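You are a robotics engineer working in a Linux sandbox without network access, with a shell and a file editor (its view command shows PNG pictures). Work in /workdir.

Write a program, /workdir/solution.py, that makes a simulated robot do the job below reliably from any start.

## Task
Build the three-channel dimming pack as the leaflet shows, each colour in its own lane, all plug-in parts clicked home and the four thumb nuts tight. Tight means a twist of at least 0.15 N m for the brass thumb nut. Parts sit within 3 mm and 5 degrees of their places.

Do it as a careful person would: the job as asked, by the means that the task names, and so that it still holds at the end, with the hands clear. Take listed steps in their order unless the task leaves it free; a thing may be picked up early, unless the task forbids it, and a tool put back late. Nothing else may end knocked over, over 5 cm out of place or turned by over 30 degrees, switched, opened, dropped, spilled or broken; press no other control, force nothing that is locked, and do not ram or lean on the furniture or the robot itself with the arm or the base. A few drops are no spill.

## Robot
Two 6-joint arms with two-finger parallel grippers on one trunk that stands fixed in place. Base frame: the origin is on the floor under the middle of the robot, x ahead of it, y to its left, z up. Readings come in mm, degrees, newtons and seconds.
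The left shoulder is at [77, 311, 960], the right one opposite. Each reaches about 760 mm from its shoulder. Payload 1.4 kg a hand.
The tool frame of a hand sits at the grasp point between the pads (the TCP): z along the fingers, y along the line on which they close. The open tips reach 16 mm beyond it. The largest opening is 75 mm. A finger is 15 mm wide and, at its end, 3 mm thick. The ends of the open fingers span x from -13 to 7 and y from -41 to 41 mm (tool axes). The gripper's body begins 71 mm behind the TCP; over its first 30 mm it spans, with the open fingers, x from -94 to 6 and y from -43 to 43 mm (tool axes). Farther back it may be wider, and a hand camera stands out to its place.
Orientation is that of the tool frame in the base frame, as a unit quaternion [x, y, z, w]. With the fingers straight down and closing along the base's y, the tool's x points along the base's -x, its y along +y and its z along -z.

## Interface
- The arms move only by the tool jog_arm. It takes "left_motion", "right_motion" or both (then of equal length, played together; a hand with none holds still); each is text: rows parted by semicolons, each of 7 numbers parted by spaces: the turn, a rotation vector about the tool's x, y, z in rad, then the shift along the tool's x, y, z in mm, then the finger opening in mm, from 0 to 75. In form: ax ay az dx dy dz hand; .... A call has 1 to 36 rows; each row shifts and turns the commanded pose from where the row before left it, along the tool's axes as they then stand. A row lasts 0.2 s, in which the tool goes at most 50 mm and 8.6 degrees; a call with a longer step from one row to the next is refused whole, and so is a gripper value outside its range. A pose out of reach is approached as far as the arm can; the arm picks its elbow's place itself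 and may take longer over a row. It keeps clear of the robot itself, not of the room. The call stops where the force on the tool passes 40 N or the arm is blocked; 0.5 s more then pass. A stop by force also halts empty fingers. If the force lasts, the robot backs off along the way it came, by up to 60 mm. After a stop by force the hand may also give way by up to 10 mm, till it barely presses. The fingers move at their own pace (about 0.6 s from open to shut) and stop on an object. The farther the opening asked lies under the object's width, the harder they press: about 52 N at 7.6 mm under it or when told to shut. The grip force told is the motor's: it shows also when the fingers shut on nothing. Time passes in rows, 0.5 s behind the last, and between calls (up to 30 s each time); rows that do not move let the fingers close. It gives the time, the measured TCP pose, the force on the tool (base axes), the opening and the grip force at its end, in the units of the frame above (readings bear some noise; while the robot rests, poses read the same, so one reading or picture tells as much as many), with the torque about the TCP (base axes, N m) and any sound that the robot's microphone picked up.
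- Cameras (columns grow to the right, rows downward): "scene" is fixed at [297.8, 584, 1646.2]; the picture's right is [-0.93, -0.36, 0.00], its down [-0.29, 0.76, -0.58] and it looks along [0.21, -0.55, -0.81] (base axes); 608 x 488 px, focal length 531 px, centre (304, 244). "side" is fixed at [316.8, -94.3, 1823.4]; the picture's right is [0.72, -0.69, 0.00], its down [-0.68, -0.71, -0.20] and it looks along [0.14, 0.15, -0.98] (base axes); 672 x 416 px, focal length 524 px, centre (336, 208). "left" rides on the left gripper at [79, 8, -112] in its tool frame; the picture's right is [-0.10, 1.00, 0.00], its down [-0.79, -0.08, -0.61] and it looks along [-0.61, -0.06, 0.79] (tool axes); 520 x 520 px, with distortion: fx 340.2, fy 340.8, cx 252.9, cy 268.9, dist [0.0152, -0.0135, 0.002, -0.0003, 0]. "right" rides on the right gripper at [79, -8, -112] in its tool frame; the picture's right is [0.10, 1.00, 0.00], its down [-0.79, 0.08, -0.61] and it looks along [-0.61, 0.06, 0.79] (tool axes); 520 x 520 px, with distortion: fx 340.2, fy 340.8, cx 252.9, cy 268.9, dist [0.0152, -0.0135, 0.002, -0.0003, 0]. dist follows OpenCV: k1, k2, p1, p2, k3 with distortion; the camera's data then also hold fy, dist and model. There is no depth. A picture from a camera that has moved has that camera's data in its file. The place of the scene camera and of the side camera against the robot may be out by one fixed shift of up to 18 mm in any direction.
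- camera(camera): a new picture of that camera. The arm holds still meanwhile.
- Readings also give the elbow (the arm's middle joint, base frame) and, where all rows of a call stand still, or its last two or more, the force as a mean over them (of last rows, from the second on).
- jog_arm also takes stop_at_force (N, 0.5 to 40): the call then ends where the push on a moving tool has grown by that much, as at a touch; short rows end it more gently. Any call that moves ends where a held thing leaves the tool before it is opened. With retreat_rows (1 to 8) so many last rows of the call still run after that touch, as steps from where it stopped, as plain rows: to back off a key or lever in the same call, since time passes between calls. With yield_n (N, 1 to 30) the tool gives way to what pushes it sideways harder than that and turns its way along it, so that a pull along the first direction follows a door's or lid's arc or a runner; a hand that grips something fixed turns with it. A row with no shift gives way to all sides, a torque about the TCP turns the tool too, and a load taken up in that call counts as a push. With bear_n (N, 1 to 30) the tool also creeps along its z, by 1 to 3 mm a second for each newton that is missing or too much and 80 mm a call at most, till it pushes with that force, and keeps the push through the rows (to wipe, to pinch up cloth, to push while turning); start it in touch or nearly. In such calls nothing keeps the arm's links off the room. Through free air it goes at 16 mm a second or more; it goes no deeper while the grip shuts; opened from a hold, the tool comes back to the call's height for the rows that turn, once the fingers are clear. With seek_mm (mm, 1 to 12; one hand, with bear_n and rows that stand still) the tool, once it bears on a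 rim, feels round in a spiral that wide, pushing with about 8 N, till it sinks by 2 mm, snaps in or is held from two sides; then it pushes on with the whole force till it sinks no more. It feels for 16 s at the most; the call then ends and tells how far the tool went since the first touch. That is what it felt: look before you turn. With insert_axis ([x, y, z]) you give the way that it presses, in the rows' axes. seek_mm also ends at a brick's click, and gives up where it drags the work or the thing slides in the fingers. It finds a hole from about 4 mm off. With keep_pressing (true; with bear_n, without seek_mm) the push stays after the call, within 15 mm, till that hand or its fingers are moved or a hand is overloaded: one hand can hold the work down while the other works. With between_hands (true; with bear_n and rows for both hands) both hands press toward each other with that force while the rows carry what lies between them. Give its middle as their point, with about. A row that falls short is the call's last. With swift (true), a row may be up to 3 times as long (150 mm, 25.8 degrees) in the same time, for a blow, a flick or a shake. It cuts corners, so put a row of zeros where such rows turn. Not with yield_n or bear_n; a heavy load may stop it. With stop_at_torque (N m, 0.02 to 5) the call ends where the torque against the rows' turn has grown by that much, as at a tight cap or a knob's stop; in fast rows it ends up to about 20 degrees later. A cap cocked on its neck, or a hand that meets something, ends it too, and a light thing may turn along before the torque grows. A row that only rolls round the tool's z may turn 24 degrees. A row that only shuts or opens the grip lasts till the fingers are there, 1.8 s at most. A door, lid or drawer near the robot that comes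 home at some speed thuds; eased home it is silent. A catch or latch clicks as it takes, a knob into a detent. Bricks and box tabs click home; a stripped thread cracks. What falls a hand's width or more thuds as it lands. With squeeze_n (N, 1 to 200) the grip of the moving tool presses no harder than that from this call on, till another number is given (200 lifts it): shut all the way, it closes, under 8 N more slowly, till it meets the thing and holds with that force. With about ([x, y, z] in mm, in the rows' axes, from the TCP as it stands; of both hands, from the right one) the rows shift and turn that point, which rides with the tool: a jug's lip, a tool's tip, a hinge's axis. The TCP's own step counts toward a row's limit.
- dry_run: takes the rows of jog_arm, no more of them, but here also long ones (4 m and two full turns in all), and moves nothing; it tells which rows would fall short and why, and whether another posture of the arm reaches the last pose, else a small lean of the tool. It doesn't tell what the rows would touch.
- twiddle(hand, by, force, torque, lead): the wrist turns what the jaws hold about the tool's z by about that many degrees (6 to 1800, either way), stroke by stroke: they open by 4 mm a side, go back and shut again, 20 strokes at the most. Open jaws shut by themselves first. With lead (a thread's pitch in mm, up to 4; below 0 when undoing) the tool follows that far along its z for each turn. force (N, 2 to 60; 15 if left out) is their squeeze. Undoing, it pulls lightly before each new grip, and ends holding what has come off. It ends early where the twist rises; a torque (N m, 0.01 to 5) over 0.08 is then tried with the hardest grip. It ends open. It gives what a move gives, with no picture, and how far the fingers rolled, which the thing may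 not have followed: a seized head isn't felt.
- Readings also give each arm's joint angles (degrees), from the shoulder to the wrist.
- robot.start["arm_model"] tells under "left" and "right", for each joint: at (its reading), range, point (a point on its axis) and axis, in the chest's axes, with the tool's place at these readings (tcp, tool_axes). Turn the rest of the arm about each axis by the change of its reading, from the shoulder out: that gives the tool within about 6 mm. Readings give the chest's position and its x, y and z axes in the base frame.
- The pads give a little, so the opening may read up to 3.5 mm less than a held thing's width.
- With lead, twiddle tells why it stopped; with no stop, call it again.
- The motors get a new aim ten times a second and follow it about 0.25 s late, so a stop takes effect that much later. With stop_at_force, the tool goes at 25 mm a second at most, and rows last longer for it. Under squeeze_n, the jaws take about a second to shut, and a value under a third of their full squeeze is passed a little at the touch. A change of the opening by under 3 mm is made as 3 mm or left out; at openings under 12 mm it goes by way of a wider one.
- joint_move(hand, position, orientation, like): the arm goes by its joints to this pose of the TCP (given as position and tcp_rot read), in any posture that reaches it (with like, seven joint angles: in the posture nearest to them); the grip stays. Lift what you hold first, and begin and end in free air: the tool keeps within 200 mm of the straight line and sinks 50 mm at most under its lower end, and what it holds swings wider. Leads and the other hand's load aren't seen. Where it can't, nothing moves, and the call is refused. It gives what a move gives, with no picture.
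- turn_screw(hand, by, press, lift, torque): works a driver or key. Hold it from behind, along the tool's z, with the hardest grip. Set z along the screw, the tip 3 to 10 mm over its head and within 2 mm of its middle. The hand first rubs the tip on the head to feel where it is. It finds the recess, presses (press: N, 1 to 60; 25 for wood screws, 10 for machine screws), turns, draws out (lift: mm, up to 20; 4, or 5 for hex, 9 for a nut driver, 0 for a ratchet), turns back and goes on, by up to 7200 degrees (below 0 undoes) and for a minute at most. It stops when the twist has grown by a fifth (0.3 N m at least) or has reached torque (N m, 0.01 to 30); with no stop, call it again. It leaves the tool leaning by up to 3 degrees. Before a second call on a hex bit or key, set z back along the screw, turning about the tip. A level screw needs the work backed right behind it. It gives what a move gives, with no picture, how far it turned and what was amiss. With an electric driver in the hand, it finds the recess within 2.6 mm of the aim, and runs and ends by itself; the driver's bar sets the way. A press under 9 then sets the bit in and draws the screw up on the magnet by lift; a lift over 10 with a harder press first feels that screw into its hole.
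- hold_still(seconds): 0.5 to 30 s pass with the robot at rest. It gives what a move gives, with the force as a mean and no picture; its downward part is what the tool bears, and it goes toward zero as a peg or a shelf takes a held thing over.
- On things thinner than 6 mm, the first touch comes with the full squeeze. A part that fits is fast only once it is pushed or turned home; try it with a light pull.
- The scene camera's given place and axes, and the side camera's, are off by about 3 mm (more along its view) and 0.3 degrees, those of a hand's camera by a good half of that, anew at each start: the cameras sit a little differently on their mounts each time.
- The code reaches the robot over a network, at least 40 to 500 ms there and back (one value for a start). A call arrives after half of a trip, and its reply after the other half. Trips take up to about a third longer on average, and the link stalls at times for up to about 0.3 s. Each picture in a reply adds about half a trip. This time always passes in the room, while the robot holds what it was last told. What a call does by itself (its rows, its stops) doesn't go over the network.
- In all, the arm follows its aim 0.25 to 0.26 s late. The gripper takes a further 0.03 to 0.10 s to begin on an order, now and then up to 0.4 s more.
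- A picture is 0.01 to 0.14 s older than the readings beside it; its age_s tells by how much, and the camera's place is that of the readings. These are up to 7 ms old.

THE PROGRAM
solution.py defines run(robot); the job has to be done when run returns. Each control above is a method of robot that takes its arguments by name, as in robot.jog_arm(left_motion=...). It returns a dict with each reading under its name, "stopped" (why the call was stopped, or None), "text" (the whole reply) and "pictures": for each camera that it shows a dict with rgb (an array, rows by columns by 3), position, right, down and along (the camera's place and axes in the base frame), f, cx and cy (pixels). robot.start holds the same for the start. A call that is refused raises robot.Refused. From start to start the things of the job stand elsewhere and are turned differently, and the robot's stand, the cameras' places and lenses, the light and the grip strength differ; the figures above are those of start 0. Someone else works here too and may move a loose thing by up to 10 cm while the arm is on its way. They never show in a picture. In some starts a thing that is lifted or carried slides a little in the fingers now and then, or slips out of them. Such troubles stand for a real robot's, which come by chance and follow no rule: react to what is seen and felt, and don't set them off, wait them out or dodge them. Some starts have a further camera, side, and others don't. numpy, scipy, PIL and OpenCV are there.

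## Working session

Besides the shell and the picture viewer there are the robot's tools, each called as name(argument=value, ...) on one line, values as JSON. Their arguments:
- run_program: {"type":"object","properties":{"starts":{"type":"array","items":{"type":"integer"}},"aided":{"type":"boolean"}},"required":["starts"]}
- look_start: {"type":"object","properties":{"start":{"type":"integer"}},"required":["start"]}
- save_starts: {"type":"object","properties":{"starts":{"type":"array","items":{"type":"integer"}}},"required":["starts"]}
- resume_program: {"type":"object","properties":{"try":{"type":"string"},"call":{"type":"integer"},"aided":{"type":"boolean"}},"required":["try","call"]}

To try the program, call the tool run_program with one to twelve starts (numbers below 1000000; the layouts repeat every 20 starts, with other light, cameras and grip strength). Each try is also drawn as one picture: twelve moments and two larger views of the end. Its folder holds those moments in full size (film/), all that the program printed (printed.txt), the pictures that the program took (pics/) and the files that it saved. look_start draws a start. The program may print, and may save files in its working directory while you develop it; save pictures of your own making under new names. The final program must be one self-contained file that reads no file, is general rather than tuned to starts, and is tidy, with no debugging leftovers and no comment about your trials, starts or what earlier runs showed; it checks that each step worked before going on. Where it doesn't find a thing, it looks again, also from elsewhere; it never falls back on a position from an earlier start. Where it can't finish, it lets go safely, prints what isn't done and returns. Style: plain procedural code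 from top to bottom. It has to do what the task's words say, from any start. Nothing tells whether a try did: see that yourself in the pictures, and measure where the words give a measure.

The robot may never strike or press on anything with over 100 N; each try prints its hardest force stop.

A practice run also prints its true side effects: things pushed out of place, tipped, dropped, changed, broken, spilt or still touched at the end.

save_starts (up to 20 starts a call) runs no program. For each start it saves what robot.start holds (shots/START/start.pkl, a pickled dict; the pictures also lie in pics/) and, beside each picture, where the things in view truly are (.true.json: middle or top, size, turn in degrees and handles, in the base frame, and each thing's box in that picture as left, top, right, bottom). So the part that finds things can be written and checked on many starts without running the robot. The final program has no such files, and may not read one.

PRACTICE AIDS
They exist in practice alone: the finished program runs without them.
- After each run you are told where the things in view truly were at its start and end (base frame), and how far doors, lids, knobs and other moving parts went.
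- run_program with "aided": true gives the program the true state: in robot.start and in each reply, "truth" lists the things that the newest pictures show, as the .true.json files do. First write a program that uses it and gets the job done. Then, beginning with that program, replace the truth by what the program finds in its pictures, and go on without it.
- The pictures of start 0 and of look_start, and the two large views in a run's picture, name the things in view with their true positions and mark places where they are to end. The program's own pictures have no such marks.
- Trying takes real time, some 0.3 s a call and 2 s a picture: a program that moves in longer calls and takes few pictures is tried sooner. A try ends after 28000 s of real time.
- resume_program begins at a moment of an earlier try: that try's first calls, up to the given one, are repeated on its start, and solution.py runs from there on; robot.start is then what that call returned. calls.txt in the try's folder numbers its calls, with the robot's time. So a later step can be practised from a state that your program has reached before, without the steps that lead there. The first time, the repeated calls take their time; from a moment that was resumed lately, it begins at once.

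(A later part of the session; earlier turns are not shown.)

```bash
cd /workdir; wc -l src/*; cat src/10_head.py src/20_arm.py src/30_motion.py
```

```text
    95 src/10_head.py
   112 src/20_arm.py
   103 src/30_motion.py
    58 src/40_shapes.py
    88 src/45_models.py
   135 src/50_vision.py
   156 src/55_room.py
   155 src/60_calib.py
   238 src/65_find.py
   137 src/68_stock.py
   205 src/70_grasp.py
   184 src/75_handle.py
    95 src/80_plug.py
    58 src/84_plate.py
   137 src/86_nuts.py
   113 src/88_case.py
   121 src/90_job.py
  2190 total
"""Builds the three-channel dimming pack.

The hand cameras do the measuring. Sightings of the fixed case calibrate each arm, shape models fitted to the
pictures give the pose of every part, and a small search finds grasps (with regrasps on the mat where a part lies
the wrong way). Lengths are in mm and angles in radians; poses are 4 x 4 matrices in the base frame.
"""
import itertools
import math

import cv2
import numpy as np
from scipy.optimize import least_squares
from scipy.spatial import ConvexHull
from scipy.spatial.transform import Rotation

DEG = math.pi / 180
UP = np.array([0., 0., 1.])
DOWN = np.diag([-1., 1., -1.])
HANDS = ('left', 'right')

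state = {}


class Trouble(Exception):
    """A step did not go as planned."""


# ---------------------------------------------------------------------------------------------------- geometry

def about(axis, angle):
    """Rotation about a coordinate axis (0, 1 or 2); the angle may be an array."""
    i, j = (axis + 1) % 3, (axis + 2) % 3
    turn = np.zeros(np.shape(angle) + (3, 3))
    turn[..., axis, axis] = 1
    turn[..., i, i] = turn[..., j, j] = np.cos(angle)
    turn[..., j, i] = np.sin(angle)
    turn[..., i, j] = -np.sin(angle)
    return turn


def rotation(vector):
    return Rotation.from_rotvec(np.array(vector, float)).as_matrix()


def rotation_vector(turn):
    return Rotation.from_matrix(turn).as_rotvec()


def frame(position=(0, 0, 0), turn=np.eye(3)):
    position = np.asarray(position, float)
    pose = np.zeros(np.broadcast_shapes(position.shape[:-1], turn.shape[:-2]) + (4, 4))
    pose[..., :3, :3], pose[..., :3, 3], pose[..., 3, 3] = turn, position, 1
    return pose


def inverse(pose):
    back = np.swapaxes(pose[..., :3, :3], -1, -2)
    return frame(-(back @ pose[..., :3, 3:])[..., 0], back)


def carry(pose, points):
    """Points given in a frame, seen from outside it."""
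    return np.asarray(points, float) @ np.swapaxes(pose[..., :3, :3], -1, -2) + pose[..., None, :3, 3]


def nudged(pose, step):
    """The pose shifted by step[:3] and turned about its own origin by step[3:], both in outer axes."""
    step = np.asarray(step, float)
    return frame(pose[..., :3, 3] + step[..., :3], rotation(step[..., 3:]) @ pose[..., :3, :3])


def step_between(start, end):
    """The step for which nudged(start, step) is end."""
    turn = rotation_vector(end[..., :3, :3] @ np.swapaxes(start[..., :3, :3], -1, -2))
    return np.concatenate([end[..., :3, 3] - start[..., :3, 3], turn], -1)


def raised(pose, height):
    return frame(pose[..., :3, 3] + np.multiply.outer(height, UP), pose[..., :3, :3])


def unit(vector):
    return vector / np.maximum(np.linalg.norm(vector, axis=-1, keepdims=True), 1e-9)


def spread(shift, turn):
    """Covariance of a step, from its deviations in mm and degrees."""
    return np.diag(np.r_[np.ones(3) * shift, np.ones(3) * turn * DEG] ** 2)


def tool_turn(yaw, tilt):
    """Fingers down, then leaned forward (camera low) by tilt and turned about the vertical by yaw."""
    return about(2, yaw) @ about(1, -tilt) @ DOWN


# ---------------------------------------------------------------------------------------------------- arm model

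SHOULDER = {'left': np.array([60., 300., 960.]), 'right': np.array([60., -300., 960.])}
SHOULDER_OFFSET, UPPER_ARM, FOREARM, WRIST_LINK = 20., 264., np.array([245., 0., 60.]), 74.
WRIST_TO_TCP = np.array([44., 0., 166.3])
JOINT_LOW = np.array([-139, -82, -61, -173, -83, -111.8]) * DEG
JOINT_HIGH = np.array([139, 112, 80, -6.6, 83, 111.8]) * DEG
STIFFNESS = np.array([80., 80., 80., 10., 10., 10.]) * 1000
FRICTION = np.array([.28, .45, .3, .3, .3, .35]) * DEG
BACKLASH = .13 * DEG
LINK_WEIGHTS = np.array([12., 9., 4.5, 4., 7.])
BAR_CORNER = np.array([170., 440., 866.])
HAND_BALLS = np.array([[0, 24, 8, 8], [0, -24, 8, 8], [-44, 0, -83, 66], [81, 0, -119, 16], [-44, 0, -166, 67]], float)


def arm_chain(hand, joints):
    """Tool pose, a point on each joint axis, and the axes. At zero the upper arm stands and the fingers hang."""
    swing = about(2, joints[..., 0])
    upper, fore, wrist = (swing @ about(1, joints[..., 1:k].sum(-1)) for k in (2, 3, 4))
    bent = wrist @ about(0, joints[..., 4])
    turn = bent @ about(2, joints[..., 5]) @ DOWN
    shoulder = SHOULDER[hand] + SHOULDER_OFFSET * swing[..., 0]
    elbow = shoulder + UPPER_ARM * upper[..., 2]
    knuckle = elbow + fore @ FOREARM
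    centre = knuckle - WRIST_LINK * wrist[..., 2]
    points = np.stack([SHOULDER[hand] + 0 * shoulder, shoulder, elbow, knuckle, centre, centre], -2)
    axes = np.stack([swing[..., 2], swing[..., 1], swing[..., 1], swing[..., 1], wrist[..., 0], bent[..., 2]], -2)
    return frame(centre + turn @ WRIST_TO_TCP, turn), points, axes


def arm_pose(hand, joints):
    return arm_chain(hand, joints)[0]


def arm_joints(hand, pose, least_bend=1.):
    """Joints for a tool pose. A pose beyond reach is drawn in towards the shoulder, at its own height."""
    centre = pose[..., :3, 3] - pose[..., :3, :3] @ WRIST_TO_TCP - SHOULDER[hand]
    swing = np.arctan2(centre[..., 1], centre[..., 0])
    rest = about(2, -swing) @ pose[..., :3, :3] @ DOWN
    pitch = np.arctan2(rest[..., 0, 2], rest[..., 2, 2])
    out = np.hypot(centre[..., 0], centre[..., 1]) - SHOULDER_OFFSET + WRIST_LINK * np.sin(pitch)
    up = centre[..., 2] + WRIST_LINK * np.cos(pitch)
    length, crook = np.linalg.norm(FOREARM), math.atan2(FOREARM[0], FOREARM[2])
    cosine = (out ** 2 + up ** 2 - UPPER_ARM ** 2 - length ** 2) / (2 * UPPER_ARM * length)
    bend = np.arccos(np.clip(cosine, -1, math.cos(least_bend * DEG)))
    along, across = UPPER_ARM + length * np.cos(bend), length * np.sin(bend)
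    lean = np.arccos(np.clip(up / np.hypot(along, across), -1, 1)) - np.arctan2(across, along)
    return np.stack([swing, lean, bend - crook, pitch - lean - bend + crook, -np.arcsin(np.clip(rest[..., 1, 2], -1, 1)),
                     np.arctan2(rest[..., 1, 0], rest[..., 1, 1])], -1)


def arm_jacobian(hand, joints, point=None):
    """Step of a point on the tool (the TCP by default) for each radian of each joint."""
    pose, points, axes = arm_chain(hand, joints)
    point = pose[:3, 3] if point is None else point
    return np.vstack([np.cross(axes, point - points).T, axes.T])


def gravity_torques(hand, joints):
    pose, points, axes = arm_chain(hand, joints)
    gripper = carry(pose, [[-44, 0, -90]])
    masses = np.concatenate([(points[..., 1:4, :] + points[..., 2:5, :]) / 2, points[..., 5:, :], gripper], -2)
    borne = (np.arange(5) >= np.arange(6)[:, None] - 1) * LINK_WEIGHTS
    levers = borne @ masses - borne.sum(1)[:, None] * points
    return (np.cross(levers, -UP) * axes).sum(-1) / 1000


def joint_errors(hand, joints, terms=None):
    """How far the joints truly lie from their readings: an offset and a sag under gravity."""
    terms = state[hand]['terms'] if terms is None else terms
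    return terms[:6] + terms[6:12] * gravity_torques(hand, joints)


def camera_mount(hand, terms=None):
    terms = state[hand]['terms'] if terms is None else terms
    return nudged(state[hand]['mount'], terms[12:18])


def true_pose(hand, joints, terms=None):
    terms = state[hand]['terms'] if terms is None else terms
    return frame(terms[18:]) @ arm_pose(hand, joints + joint_errors(hand, joints, terms))


def readings_for(hand, pose):
    """The joint readings at which the tool truly has this pose."""
    joints = arm_joints(hand, frame(-state[hand]['terms'][18:]) @ pose, 18.)
    return np.clip(joints - joint_errors(hand, joints - joint_errors(hand, joints)), JOINT_LOW, JOINT_HIGH)


def body_room(hand, joints):
    """How far the hand stays from the bar that carries the arms, from its own shoulder and from its upper arm."""
    pose, points, _ = arm_chain(hand, joints)
    balls, shoulder, upper = carry(pose, HAND_BALLS[:, :3]), points[..., 1:2, :], points[..., 2:3, :] - points[..., 1:2, :]
    beyond = np.stack([balls[..., 0], np.abs(balls[..., 1]), balls[..., 2]], -1) - BAR_CORNER
    bar = np.linalg.norm(np.maximum(beyond, 0), axis=-1) + np.minimum(beyond.max(-1), 0)
    base = np.linalg.norm(balls - SHOULDER[hand] + 40 * UP, axis=-1) - 92
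    share = np.clip(((balls - shoulder) * upper).sum(-1, keepdims=True) / UPPER_ARM ** 2, 0, 1)
    arm = np.linalg.norm(balls - shoulder - share * upper, axis=-1) - 50
    return (np.minimum(np.minimum(bar, base), arm) - HAND_BALLS[:, 3]).min(-1)


def joint_slack(hand, pose):
    """The least room, in degrees, that any joint has left at a pose; negative where it can't be reached.

    Room to the robot's own body counts as well. Each setback allows a closer pass; the arm keeps clear by itself.
    """
    true = arm_joints(hand, frame(-state[hand]['terms'][18:]) @ pose)
    read = true - joint_errors(hand, true)
    slack = np.minimum(np.minimum(read - JOINT_LOW, JOINT_HIGH - read).min(-1), true[..., 2] - JOINT_LOW[2] - 3 * DEG)
    return np.minimum(slack / DEG, body_room(hand, read) / 3 + min(state['setbacks'], 4))


# ---------------------------------------------------------------------------------------------------- moving

def reading(hand, name):
    return state['reply'][f'{hand}_{name}']


def read_pose(hand):
    return frame(reading(hand, 'position'), Rotation.from_quat(reading(hand, 'tcp_rot')).as_matrix())


def read_joints(hand):
    """The joints as read, but for the first: it bears no weight, so its link trails the motor by the backlash."""
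    return np.r_[state[hand]['swing'], arm_joints(hand, read_pose(hand))[1:]]


def take_reply(reply):
    state['reply'] = reply
    state['sounds'] += reply['text'].partition('heard:')[2]
    for hand in HANDS:
        motor = arm_joints(hand, read_pose(hand))[0]
        state[hand]['swing'] = np.clip(state[hand].get('swing', motor), motor - BACKLASH, motor + BACKLASH)


def tool_pose(hand):
    return true_pose(hand, read_joints(hand))


def play(hand, aims, gaps=None, **options):
    """Commands one joint aim a row. Tells whether the rows ran through."""
    arm = state[hand]
    gaps = [arm['gap']] * len(aims) if gaps is None else gaps
    poses = arm_pose(hand, np.vstack([arm['aim'], np.clip(aims, JOINT_LOW, JOINT_HIGH)]))
    steps = inverse(poses[:-1]) @ poses[1:]
    rows = [' '.join(f'{value:.5f}' for value in (*rotation_vector(step[:3, :3]), *step[:3, 3], gap))
            for step, gap in zip(steps, gaps)]
    for first in range(0, len(rows), 36):
        take_reply(state['robot'].jog_arm(**{hand + '_motion': '; '.join(rows[first:first + 36])}, **options))
        if state['reply']['stopped']:
            arm.update(aim=np.clip(read_joints(hand), JOINT_LOW, JOINT_HIGH), gap=gaps[first], anchored=False)
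            return False
        arm['anchored'] &= 'out of reach' not in state['reply']['text']
    arm.update(aim=arm_joints(hand, poses[-1]), gap=gaps[-1])
    return True


def paced(hand, corners, pace=1.):
    """Rows through joint aims, eased in and out, at a share of the top speed."""
    corners = np.clip(corners, JOINT_LOW, JOINT_HIGH)
    fine = np.vstack([np.linspace(a, b, 12, endpoint=False) for a, b in zip(corners, corners[1:])] + [corners[-1]])
    poses = arm_pose(hand, fine)
    steps = step_between(poses[:-1], poses[1:])
    effort = np.maximum(np.linalg.norm(steps[:, :3], axis=1) / 46, np.linalg.norm(steps[:, 3:], axis=1) / (8 * DEG))
    clock = np.r_[0, np.cumsum(effort / pace + 1e-9)]
    speeds = np.ones(math.ceil(clock[-1] + 1))
    speeds[[0, -1]] = .5
    marks = np.cumsum(speeds) / speeds.sum() * clock[-1]
    return np.column_stack([np.interp(marks, clock, column) for column in fine.T])


def straight(hand, start, end):
    """Joint readings along a straight line of the tool."""
    step = step_between(start, end)
    count = math.ceil(max(np.linalg.norm(step[:3]) / 12, np.linalg.norm(step[3:]) / (4 * DEG), 1))
    return readings_for(hand, nudged(start, np.linspace(0, 1, count + 1)[1:, None] * step))


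def follow(hand, corners, pace=1., gap=None, learn=.4):
    """Takes the arm through joint readings, aiming past them by its friction and by the droop that it has learned."""
    arm = state[hand]
    corners = np.vstack([read_joints(hand), corners])
    drag, aims = arm['aim'] - corners[0] - arm['droop'], [arm['aim']]
    for before, after in zip(corners, corners[1:]):
        share = np.minimum(np.abs(after - before) / (.15 * DEG), 1)
        drag = (1 - share) * np.clip(drag, -FRICTION, FRICTION) + share * FRICTION * np.sign(after - before)
        aims.append(after + arm['droop'] + drag)
    rows = paced(hand, aims, pace)
    if not play(hand, rows, None if gap is None else [gap] * len(rows)):
        raise Trouble(f'the {hand} arm was stopped: {state["reply"]["stopped"]}')
    miss = corners[-1] - read_joints(hand)
    if np.abs(miss).max() > 8 * DEG:
        arm.update(aim=np.clip(read_joints(hand), JOINT_LOW, JOINT_HIGH), anchored=False)
        raise Trouble(f'the {hand} arm fell short of its goal')
    arm['droop'] = np.clip(arm['droop'] + learn * np.clip(miss, -DEG, DEG), -2 * DEG, 2 * DEG)


def anchor(hand):
    """Makes the commanded pose known, in free air."""
    #D log('    anchor',hand,state[hand]['droop']/DEG)
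    joints = np.clip(read_joints(hand), JOINT_LOW + DEG, JOINT_HIGH - DEG)
    pose = arm_pose(hand, joints)
    side = 1 if hand == 'left' else -1
    like = np.insert(joints / DEG * [-side, 1, 1, 1, side, side] + [0, 0, 90, 90, 90, 0], 2, 0)
    take_reply(state['robot'].joint_move(hand=hand, position=pose[:3, 3].tolist(), like=like.tolist(),
                                         orientation=Rotation.from_matrix(pose[:3, :3]).as_quat().tolist()))
    state[hand].update(aim=joints, droop=np.zeros(6), anchored=True)


def set_gap(hand, gap, **options):
    """Moves the fingers and gives the opening that they reach."""
    play(hand, [state[hand]['aim']], [float(np.clip(gap, 0, 75))], **options)
    return reading(hand, 'finger_gap')
```

```bash
cd /workdir; cat src/84_plate.py src/86_nuts.py
```

```text
# ---------------------------------------------------------------------------------------------------- the face plate

HANDLE_SPAN, HANDLE_BAR = 68., 25.


def plate_grasp(plate, *poses):
    """The best grasp across both handles that works with the plate at each of the poses."""
    tilts = np.arange(-20, 46, 3) * DEG
    grasps = frame([4, 0, HANDLE_BAR - 2], tool_turn(0., tilts)) @ frame(-PINCH)
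    maps = [height_map(obstacles([plate]) + [(PLATE['solids'], pose)], 1) for pose in poses]
    scores = {hand: sum(ease(hand, pose @ grasps, 75., tops) for pose, tops in zip(poses, maps)) for hand in HANDS}
    hand = max(HANDS, key=lambda hand: scores[hand].max())
    if scores[hand].max() < NO / 2:
        raise Trouble('the plate is out of reach')
    return dict(hand=hand, turned=np.eye(4), grasp=grasps[scores[hand].argmax()], width=HANDLE_SPAN)


def stir(hand, point, force, radius):
    """Bears down lightly and circles, with a twist to and fro, so that pegs find their holes."""
    joints, arm = read_joints(hand), state[hand]
    rest = joints + arm['droop'] + deflection(hand, -force * UP, point)
    phase = np.arange(1, 33) * 2 * math.pi / 9
    swell = radius * np.sin(np.arange(1, 33) * math.pi / 32) ** .7
    steps = np.column_stack([swell * np.cos(phase), swell * np.sin(phase), np.zeros((32, 3)), swell * np.sin(phase * 1.62) * .3 * DEG])
    play(hand, np.vstack([(arm['aim'] + rest) / 2, rest + steps @ np.linalg.inv(arm_jacobian(hand, joints, point)).T]))


def fit_plate():
    """Lowers the plate over the dimmers' shafts and the studs."""
    if not parts_of('plate'):
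        search()
    if not parts_of('plate'):
        raise Trouble('the plate was not found')
    plate = parts_of('plate')[0]
    plan = plate_grasp(plate, plate['pose'], state['case'] @ PLATE_SEAT)
    hand = plan['hand']
    take_turn(hand)
    travel(hand, raised(state['case'] @ PLATE_SEAT @ plan['grasp'], 25.), 75.)
    see_case(look(hand))
    pick(plate, plan)
    seen, bias = line_up(hand, PLATE_SEAT, 24.)
    come_down(hand, raised(seen, 24.) @ inverse(plate['grip']), bias, 20.)
    for radius in (3, 3, 5, 5, 7, 7, 9, 9, 11):
        off = step_between(seen, tool_pose(hand) @ plate['grip'])
        #D log('  PLATE',off/U6,reading(hand,'wrist_force')); look(hand)
        if off[2] < 2.5:
            break
        stir(hand, seen[:3, 3], 3., radius)
    else:
        raise Trouble('the plate did not go down')
    press(hand, seen[:3, 3], 8.)
    relax(hand)
    #D log('  PLATE END',step_between(seen, tool_pose(hand) @ plate['grip'])/U6)
    plate['fitted'] = True
    let_go(hand, state['case'] @ PLATE_SEAT, 9)
    see_case(look(hand))


# ---------------------------------------------------------------------------------------------------- the thumb nuts

THREAD, FREE_TURNS, MOST_TURNS, PINCH_OVER_NUT, NUT_OPENING = 6.1, 5.8, 13., 3., 36.
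YAW_STEP, STROKE_STEPS, SHORT_STEPS = 5 * DEG, 30, 12
RUNNING, TIGHT = .14, .32


def turned_round(pose, point, angles):
    """The pose, turned about the vertical through a point."""
    return frame(point, about(2, angles)) @ frame(-point) @ pose


def longest_stroke(hand, pose, point):
    """Tool poses through the best clockwise stroke that the arm can make by turning a pose round a point."""
    poses = turned_round(pose, point, -np.arange(72 + STROKE_STEPS) * YAW_STEP)
    able = np.minimum(joint_slack(hand, poses), joint_slack(hand, raised(poses, APPROACH))) > 4
    crooks = np.minimum(arm_joints(hand, poses)[:, 2], 0)
    runs = [(j - i + 4 * crooks[i:j].min(), i, j) for i in range(72) for j in range(i + 7, i + STROKE_STEPS + 2) if able[i:j].all()]
    _, first, last = max(runs, default=(0, 0, 0))
    return poses[first:last]


def nut_stroke(hand, point):
    """The stroke round a nut on its stud. Far from the shoulder a leaning tool gets farther round."""
    grasps = frame(point + PINCH_OVER_NUT * UP, tool_turn(0., np.array([0, 7, 14, 21]) * DEG)) @ frame(-PINCH)
    return max((longest_stroke(hand, grasp, point) for grasp in grasps), key=len)


def swing(hand, poses, gap, load=0., **options):
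    """Sets the fingers, then takes the tool briskly through poses, bearing down by a load."""
    joints = readings_for(hand, poses)
    drag = FRICTION * np.clip(np.gradient(joints, axis=0) / (.1 * DEG), -1, 1)
    aims = joints + state[hand]['droop'] + drag + deflection(hand, -load * UP, poses[0, :3, 3])
    rows = np.vstack([state[hand]['aim'], paced(hand, np.vstack([state[hand]['aim'], aims]), 1.7)])
    return play(hand, rows, [gap] * len(rows), swift=True, **options)


def holds(hand):
    """Pulls lightly at what the fingers grip, and tells whether it stays down."""
    start = tool_pose(hand)
    aim = readings_for(hand, raised(start, 11.)) + state[hand]['droop']
    play(hand, [*paced(hand, [state[hand]['aim'], aim], .3), aim])
    risen = (tool_pose(hand) - start)[2, 3]
    #D log('  PULL',step_between(start,tool_pose(hand))/U6,reading(hand,'wrist_force'),reading(hand,'finger_gap'))
    relax(hand)
    return risen < 4.


def start_nut(plan):
    """Sets the held nut on its stud and gives it its first turn."""
    hand = plan['hand']
    nut, stroke = state[hand]['held'], longest_stroke(hand, plan['seat'] @ plan['grasp'], plan['seat'][:3, 3])
    if not len(stroke):
        raise Trouble('the nut cannot be turned with this grip')
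    seat, angles = inverse(state['case']) @ stroke[0] @ inverse(plan['grasp']), -np.arange(len(stroke)) * YAW_STEP
    seen, bias = line_up(hand, seat, THREAD + 4.5)
    for aim in [np.zeros(3)] * 4 + [*circle(1.3, 0, count=7)[[0, 3, 6, 2, 5, 1, 4]]]:
        goal = frame(aim) @ raised(seen, THREAD + 4.5) @ inverse(nut['grip'])
        if not state[hand]['anchored']:
            travel(hand, raised(goal, RUN_UP))
        come_down(hand, goal, bias, 10.)
        rock(hand, seen[:3, 3], 3.)
        seen, off = sight_seat(hand, seat)
        #D log('  NUT LANDED',off/U6,'stroke',len(stroke),'aim',aim[:2])
        off[:3] += gauge_grip(hand, off[2] - THREAD - .3)
        bias[:2] -= .6 * np.clip(off[:2] - aim[:2], -3, 3)
        #D log('    gauged',off[:3])
        if np.linalg.norm(off[:2]) > 1.6 + np.linalg.norm(aim):
            continue
        poses = turned_round(tool_pose(hand), (tool_pose(hand) @ nut['grip'])[:3, 3], angles)
        swing(hand, poses, 0., 3.)
        if holds(hand):
            del state[hand]['held'], nut['grip']
            nut.update(pose=state['case'] @ seat, fitted=True, hand=hand, turns=-angles[-1] / (2 * math.pi))
            state['parts'].append(nut)
            return set_gap(hand, NUT_OPENING)
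        swing(hand, raised(poses[::-1], 12.), 0.)
    raise Trouble('the nut could not be set on its stud')


def tighten(hand, point):
    """Twists a nut with the full grip, little by little. Tells whether it has become tight."""
    arm, firm = state[hand], 0
    set_gap(hand, 0., squeeze_n=FULL_GRIP)
    for _ in range(12):
        ahead = readings_for(hand, turned_round(tool_pose(hand), point, -1.5 * DEG))
        drag = FRICTION * np.sign(ahead - read_joints(hand))
        aim = ahead + arm['droop'] + drag + deflection(hand, -3 * UP, point, -1400 * TIGHT * UP)
        play(hand, [(arm['aim'] + aim) / 2, aim, aim])
        #D log('    twist',reading(hand,'torque'),'J6 %.1f'%(read_joints(hand)[5]/DEG))
        firm += reading(hand, 'torque')[2] >= TIGHT
        if reading(hand, 'torque')[2] < RUNNING:
            return False
        if firm == 2:
            break
    relax(hand)
    return firm == 2


def run_down(nut, seat):
    """Turns a started nut down stroke by stroke, and then tight.

    Long strokes with a light grip do the free turns. Near the seat each stroke is short and follows a try to tighten.
    """
    hand, seen, bias = nut['hand'], state['case'] @ seat, np.zeros(3)
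    stroke = frame(-seen[:3, 3]) @ nut_stroke(hand, seen[:3, 3])
    steps = len(stroke) - 1
    if steps < 1:
        raise Trouble('the nut is out of reach')
    for count in itertools.takewhile(lambda _: nut['turns'] < MOST_TURNS, itertools.count()):
        poses = frame(seen[:3, 3] + max(THREAD - 3 - nut['turns'], 0) * UP) @ stroke
        if not state[hand]['anchored'] or np.linalg.norm(tool_pose(hand)[:3, 3] - poses[0, :3, 3]) > 15:
            take_turn(hand)
            travel(hand, poses[steps], NUT_OPENING)
        if not swing(hand, frame(bias) @ poses[steps::-1], NUT_OPENING):
            raise Trouble('the hand could not turn round the nut')
        bias = np.clip(bias + .5 * step_between(tool_pose(hand), poses[0])[:3], -5, 5)
        if count % 3 == 0:
            seen = see_case(look(hand)) @ seat
            #D v=look(hand); q=refit(v,nut,raised(seen,max(THREAD-nut['turns'],0)),spread((.7,.7,2),1)); log('  nut turns %.2f'%nut['turns'],q is not None and step_between(seen,q)[:3])
        left = round((FREE_TURNS - nut['turns']) * 2 * math.pi / YAW_STEP)
        if left < 6 and tighten(hand, seen[:3, 3]):
            nut['tight'] = True
            set_gap(hand, NUT_OPENING)
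            return rise(hand)
        steps = min(max(left, SHORT_STEPS), len(stroke) - 1)
        if not swing(hand, poses[:steps + 1], 0., 2., squeeze_n=LIGHT_GRIP):
            set_gap(hand, NUT_OPENING)
            nut['turns'] = max(nut['turns'], FREE_TURNS)
        elif reading(hand, 'finger_gap') < KINDS['nut']['size'][0] / 2:
            break
        #D log('    end',step_between(tool_pose(hand),poses[steps])[:3],reading(hand,'torque'),reading(hand,'finger_gap'))
        nut['turns'] += steps * YAW_STEP / (2 * math.pi)
    forget(nut)
    raise Trouble('the nut did not get tight')
```

```bash
cd /workdir; cat src/88_case.py src/90_job.py; cat dev/x6.py dev/build.py dev/hooks.py
```

```text
# ---------------------------------------------------------------------------------------------------- moving the case

WORKING_X, LONGEST_PULL, HOOK_DEPTH, HOOK_ROOM = 410., 140., 15., 6.


def refind_case():
    """Looks for the case where it was last seen, and wherever else a view suggests."""
    last = state['case']
    for hand in sorted(HANDS, key=lambda hand: hand != nearer_hand(last[:3, 3])):
        for angles, distance in (((0, 15), 290), ((45, 25), 340), ((-45, 25), 400)):
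            for view in close_views(hand, last[:3, 3], [angles], distance):
                guesses = [guess @ inverse(PLATE_SEAT) for guess in guess_plate(view)] if fitted_at(PLATE_SEAT) else guess_case(view)
                for guess in (last, *guesses):
                    move_case(guess)
                    try:
                        return see_case(view)
                    except Trouble:
                        move_case(last)
    raise Trouble('the case was not found again')


def clear_the_way(distance):
    """Moves aside whatever lies where the case is to be drawn."""
    lane = [([block(distance + 30, 266, -TABLE_DROP, 0, -distance / 2 - 66)], state['case'])]
    state['reserved'] = lane
    for _ in range(14):
        if len(state['parts']) < state['counted']:
            search()
        tops = height_map(lane, 0)
        in_the_way = [part for part in loose(state['parts']) if part['kind'] != 'plate'
                      and clearance(tops, part['pose'], part['shape']['corners']) < 100]
        if not in_the_way:
            return
        if not any(move_aside(part) for part in sorted(in_the_way, key=lambda part: -part['pose'][2, 3])):
            break
    raise Trouble('the way for the case could not be cleared')


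def drag(hand, goal, lift=0.):
    """Takes the tool to a goal in short steps, leaning into the way as hard as the sliding case needs.

    A lifting force takes some of the case's weight off the mat.
    """
    arm, start, force = state[hand], tool_pose(hand), 3.
    whole = step_between(start, goal)
    length, way, done = np.linalg.norm(whole[:3]), unit(whole[:3] * [1, 1, 0]), 0.
    while done < length - 2 and force < 26:
        wanted = min(done + 16, length + 4)
        ahead = nudged(start, whole * wanted / length)
        aim = readings_for(hand, ahead) + arm['droop'] + deflection(hand, force * way + lift * UP, ahead[:3, 3])
        if not play(hand, paced(hand, [arm['aim'], aim], .3)):
            break
        done, before = step_between(start, tool_pose(hand))[:3] @ way, done
        force += .12 * (wanted - done) + (done - before < 2)
        #D log('    drag %.0f of %.0f F %.1f'%(done,length,force),step_between(ahead,tool_pose(hand))/U6)
    relax(hand)


def draw_case_near():
    """Hooks the open fingers behind the near wall and draws the case to where the arms can press firmly."""
    drawn = -carry(inverse(state['station']), [state['case'][:3, 3]])[0, 0]
    distance = min(state['case'][0, 3] - WORKING_X, LONGEST_PULL - drawn)
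    if distance < 15:
        return
    clear_the_way(distance)
    refind_case()
    tilts = np.arange(0, 41, 3) * DEG
    hooks = frame([[HOOK_ROOM - 63.3 + HOOK_DEPTH * math.tan(tilt), 0, RIM - HOOK_DEPTH] for tilt in tilts], tool_turn(0., tilts))
    hooks = hooks @ frame([-FINGER_EDGE, 0, -FINGER[0, 0]])
    start, end = state['case'], state['case'] @ frame([-distance, 0, 0])
    scores = {hand: ease(hand, start @ hooks, 75., height_map(obstacles(), 1)) + ease(hand, end @ hooks, 75., None) for hand in HANDS}
    hand = max(HANDS, key=lambda hand: scores[hand].max())
    if scores[hand].max() < NO / 2:
        raise Trouble('the case is out of reach')
    hook = hooks[scores[hand].argmax()]
    #D log('hook',hand,tiltyaw(start@hook),distance)
    take_turn(hand)
    travel(hand, raised(start @ hook, APPROACH), 75.)
    creep(hand, start @ hook, 1.2)
    drag(hand, end @ frame([-HOOK_ROOM, 0, 0]) @ hook)
    move_case(tool_pose(hand) @ inverse(hook) @ frame([HOOK_ROOM, 0, 0]))
    follow(hand, straight(hand, tool_pose(hand), state['case'] @ hook), .3)
    rise(hand)
    state['reserved'] = []
    refind_case()
    #D log('DRAWN',step_between(end,state['case'])/U6)
    if np.linalg.norm(step_between(end, state['case'])[:3]) > 20:
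        raise Trouble('the case did not follow')


def put_case_back():
    """Takes the finished pack by its handles and slides it to where the case stood."""
    if np.linalg.norm(step_between(state['case'], state['station'])[:3]) < 30:
        return
    refind_case()
    plan = plate_grasp(fitted_at(PLATE_SEAT), state['case'] @ PLATE_SEAT, state['station'] @ PLATE_SEAT)
    hand, grasp = plan['hand'], PLATE_SEAT @ plan['grasp']
    take_turn(hand)
    travel(hand, raised(state['case'] @ grasp, APPROACH), 75.)
    creep(hand, raised(see_case(look(hand)) @ grasp, APPROACH), 1.5)
    creep(hand, state['case'] @ grasp, 1.)
    if abs(set_gap(hand, 0.) - HANDLE_SPAN) > 4:
        raise Trouble('the fingers missed the handles')
    drag(hand, state['station'] @ grasp, 9.)
    move_case(tool_pose(hand) @ inverse(grasp))
    set_gap(hand, 75.)
    rise(hand)
    refind_case()
    #D log('BACK',step_between(state['station'],state['case'])/U6)
    if np.linalg.norm(step_between(state['case'], state['station'])[:3]) > 30:
        raise Trouble('the pack did not follow')


# ---------------------------------------------------------------------------------------------------- the job

TIME_LIMIT = 10000.


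def move_aside(part):
    """Moves a part to a free place. Tells whether anything has changed."""
    known = part.get('examined')
    part = look_closely(part)
    plan = part and plan_aside(part)
    #D log('aside',plan and (plan['hand'],plan['width'],'%.1f'%plan['score'],tiltyaw(part['pose']@plan['turned']@plan['grasp']),tiltyaw(plan['release']@plan['grasp']),carry(inverse(state['station']),[plan['rest'][:3,3]])[0]))
    if plan:
        pick(part, plan)
        set_down(plan)
    return bool(plan) or not known


def neighbours(part, within):
    """Loose parts that lie close to a part, the nearest first."""
    distances = [(np.linalg.norm((other['pose'] - part['pose'])[:2, 3]), k) for k, other in enumerate(state['parts'])
                 if other is not part and other['kind'] != 'plate' and not other.get('fitted')]
    return [state['parts'][k] for distance, k in sorted(distances) if distance < within]


def covering(part):
    return [other for other in neighbours(part, 26) if other['pose'][2, 3] > part['pose'][2, 3] + 8]


def fetch(name, colour, seat):
    """Takes up a part in a grip with which it can be fitted, after regrasps if need be. Gives the plan for that."""
    for _ in range(9):
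        if not loose(parts_of(name, colour)) or len(state['parts']) < state['counted']:
            search()
        goal = state['case'] @ seat
        choices = sorted(loose(parts_of(name, colour)), key=lambda part: (
            part.get('blocked', 0), bool(covering(part)), not part.get('staged'), np.linalg.norm((part['pose'] - goal)[:3, 3])))
        if not choices:
            raise Trouble(f'no {colour} {name} was found')
        part = look_closely(choices[0])
        if not part or part['kind'] != name or any(move_aside(other) for other in covering(part)):
            continue
        plan = plan_move(part, goal)
        #D log('plan',brief(part),plan and (plan['hand'],float(plan['width']),'%.1f'%plan['score'],tiltyaw(part['pose']@plan['turned']@plan['grasp']),tiltyaw(plan.get('seat',plan.get('release'))@plan['grasp']),'seat' in plan))
        if not plan:
            part['blocked'] = part.get('blocked', 0) + 1
            if not any(move_aside(other) for other in [part, *neighbours(part, 75)][::-1 if part['blocked'] > 1 else 1]):
                part['examined'] = False
                break
            continue
        pick(part, plan)
        if 'seat' in plan:
            return plan
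        set_down(plan)
    raise Trouble(f'no {colour} {name} could be taken up')


def fit_part(name, colour, seat):
    if name == 'plate' and not fitted_at(seat):
        fit_plate()
    elif not fitted_at(seat):
        (start_nut if name == 'nut' else plug_in)(fetch(name, colour, seat))
    if name == 'nut' and not fitted_at(seat).get('tight'):
        run_down(fitted_at(seat), seat)


def leaflet():
    """The parts in the leaflet's order, each with its colour and its seat on the case."""
    lanes, top = list(zip(LANES, LANE_COLOURS)), RIM + 3
    modules = [(name, colour if name == 'dimmer' else KINDS[name]['colours'][0], frame([x, y, KINDS[name]['size'][2] / 2]))
               for name, (x, *_) in SOCKETS.items() for y, colour in lanes]
    nuts = [('nut', 'yellow', frame([x, y, top + 8.5])) for x, y in STUDS]
    lenses = [('lens', colour, frame([SOCKETS['fuse'][0], y, top + 4])) for y, colour in lanes]
    knobs = [('knob', colour, frame([SOCKETS['dimmer'][0], y, top + 10])) for y, colour in lanes]
    return [*modules, ('plate', 'black', PLATE_SEAT), *nuts, *lenses, *knobs]


def free_hands():
    """Puts back what a hand still holds, opens the fingers and lifts the hands clear."""
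    for hand in HANDS:
        part = state[hand].get('held')
        if part and abs(reading(hand, 'finger_gap') - part['gap']) < 3:
            set_down(dict(hand=hand, release=part['pose'], rest=part['pose']))
        state[hand].pop('held', None)
        set_gap(hand, reading(hand, 'finger_gap') + OPENING, squeeze_n=FULL_GRIP)
        rise(hand)


def withdraw():
    free_hands()
    for hand in HANDS:
        park(hand)


def persist(step, *arguments):
    """Carries out a step and tells whether it worked. After trouble it frees the hands and tries again."""
    for state['setbacks'] in range(7 if step is withdraw or state['reply']['clock'] < TIME_LIMIT else 0):
        try:
            if state['setbacks']:
                free_hands()
            if state['setbacks'] and state['counted'] and step is not withdraw:
                refind_case()
            step(*arguments)
            return True
        except (Trouble, state['robot'].Refused) as trouble:
            print(f'Setback: {trouble}')
            #D log('TROUBLE',trouble); checkpoint('trouble')
    return False


def run(robot):
    begin(robot)
    steps = leaflet()
    if persist(locate_case) and all(persist(calibrate, hand) for hand in HANDS) and persist(search):
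        persist(draw_case_near)
        while steps and persist(fit_part, *steps[0]):
            steps.pop(0)
        if not steps and not persist(put_case_back):
            print('Not done: sliding the pack back to where the case stood')
    if not persist(withdraw):
        print('Not done: moving the hands clear')
    print('Not done: ' + ', '.join(f'{colour} {name}' for name, colour, _ in steps) if steps else 'The pack is built.')
import resource
TIME_LIMIT = 5200.
_persist=persist
def persist(step,*a):
    c=DBG['calls']; ok=_persist(step,*a)
    if DBG['calls']>c: checkpoint(('DONE ' if ok else 'FAILED ')+step.__name__+' '+' '.join(x for x in a if isinstance(x,str))+' rss %d cpu %.0f'%(resource.getrusage(resource.RUSAGE_SELF).ru_maxrss/1024,time.process_time()))
    if step is calibrate: log('case',state['numbers'][42:],'tips',len(state[a[0]]['tips']),np.array(state[a[0]]['terms'][12:15]),'sightings',len(state[a[0]]['sightings']))
    return ok
def run(robot):
    robot=Counting(robot); steps=leaflet()
    try:
        if not resume(robot):
            DBG['tag']='cal'; begin(robot)
            if not (persist(locate_case) and all(persist(calibrate, hand) for hand in HANDS)): return
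        else:
            free_hands()
        DBG['tag']='work'
        if not state['counted']: persist(search)
        if not any(p.get('fitted') for p in state['parts']): persist(draw_case_near)
        while steps and persist(fit_part, *steps[0]): steps.pop(0)
        if not steps and START%2: persist(put_case_back)
        log('ALL DONE' if not steps else 'NOT DONE %d'%len(steps))
    except Exception: log('CRASH',traceback.format_exc()); checkpoint('crash'); return
    persist(withdraw)
"""build.py [extra files]: with extra files, lines starting with '#D ' become live debugging code; without, they are dropped."""
import glob,sys,re
def source(): return ''.join(open(f).read() for f in sorted(glob.glob('/workdir/src/[0-9]*.py')))
if __name__=='__main__':
    s=source()
    s=re.sub(r'(?m)^(\s*?)#D ',r'\1',s) if sys.argv[1:] else re.sub(r'(?m)^ *#D .*\n','',s)
    for f in sys.argv[1:]: s+='\n\n'+open(f).read()
    open('/workdir/solution.py','w').write(s.rstrip('\n')+'\n'); print(s.count('\n'),'lines')
import pickle, os, sys, time, traceback
np.set_printoptions(precision=2,suppress=True,linewidth=220)
U6=np.array([1,1,1,DEG,DEG,DEG])
START=int(os.getcwd().split('start')[-1].split('_')[0]) if 'start' in os.getcwd() else 0
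DBG=dict(n=0,tag='',calls=0)
class Counting:
    def __init__(s,robot): s.r=robot; s.start=robot.start; s.Refused=robot.Refused
    def __getattr__(s,name):
        f=getattr(s.r,name)
        def g(*a,**k):
            DBG['calls']+=1; r=f(*a,**k)
            if name!='camera':
                t=r['text']; snd=[l for l in t.split('\n') if any(w in l.lower() for w in ('sound','heard','click','thud','crack','microphone'))]
                snd+=[l[:200] for l in t.split('\n') if 'out of reach' in l]
                if snd or r['stopped']: log('  !!',name,r['stopped'],snd)
            return r
        return g
def look(camera):
    r=state['robot'].camera(camera=camera); state['sounds']+=r['text'].partition('heard:')[2]; p=r['pictures'][camera]; v=make_view(p,camera if camera in HANDS else None); DBG['n']+=1; v['n']=DBG['n']
    q=dict(p); q['rgb']=cv2.imencode('.png',p['rgb'])[1]
    slim=lambda x:x and {k:w for k,w in x.items() if k!='shape'}
    extra=dict(parts=[slim(x) for x in state['parts']],held=slim(state[camera].get('held')),grey=state[camera].get('grey'),doubt=state.get('doubt'),numbers=state['numbers']) if v['hand'] else None
    pickle.dump(dict(p=q,hand=v['hand'],gap=v.get('gap'),joints=v.get('joints'),tag=DBG['tag'],extra=extra,terms=state[camera]['terms'] if v['hand'] else None,mount=state[camera]['mount'] if v['hand'] else None,case=state.get('case'),clock=state['reply']['clock']),open(f"v{DBG['n']:04d}.pkl",'wb'))
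    return v
def shape_of(part): return PLATE if part['kind']=='plate' else KINDS[part['kind']]['shape']
def checkpoint(name=''):
    S={k:v for k,v in state.items() if k!='robot' and not isinstance(k,tuple)}; S['reply']={k:v for k,v in state['reply'].items() if k!='pictures'}
    pickle.dump((S,dict(DBG)),open(f"ck{DBG['calls']}.pkl",'wb')); log('CK',DBG['calls'],name)
def resume(robot):
    """True if the try is a resumed one; the state is then loaded."""
    if robot.start.get('clock',1)==0: return False
    run,call=open('/workdir/tmp/resume.txt').read().split()
    S,D=pickle.load(open(f'/workdir/runs/{run}/ck{call}.pkl','rb')); state.clear(); state.update(S); DBG.update(D); state['robot']=robot
    for p in state['parts']+[state[h]['held'] for h in HANDS if state[h].get('held')]: p['shape']=shape_of(p)
    return True
_log=open('log.txt','a',buffering=1)
def log(*a): print(f"[{state['reply'].get('clock',0):.0f} c{DBG['calls']} v{DBG['n']}]",*a,file=_log)
def tiltyaw(T): return 't%.0f y%.0f'%(math.asin(np.clip(T[2,0],-1,1))/DEG*-1, math.atan2(-T[0,1],T[1,1])/DEG)
def brief(p): return f"{p['colour']} {p['kind']} {carry(inverse(state['case']),[p['pose'][:3,3]])[0].round(1)} tilt {math.acos(np.clip(p['pose'][2,2],-1,1))/DEG:.0f}"+''.join(f' {k} {p[k]:.2f}' for k in ('score','lead','marks','sunk') if k in p)
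_resume=resume
def resume(robot):
    ok=_resume(robot)
    if ok: state.setdefault('station',state['case']); state.setdefault('sounds','')
    return ok
```

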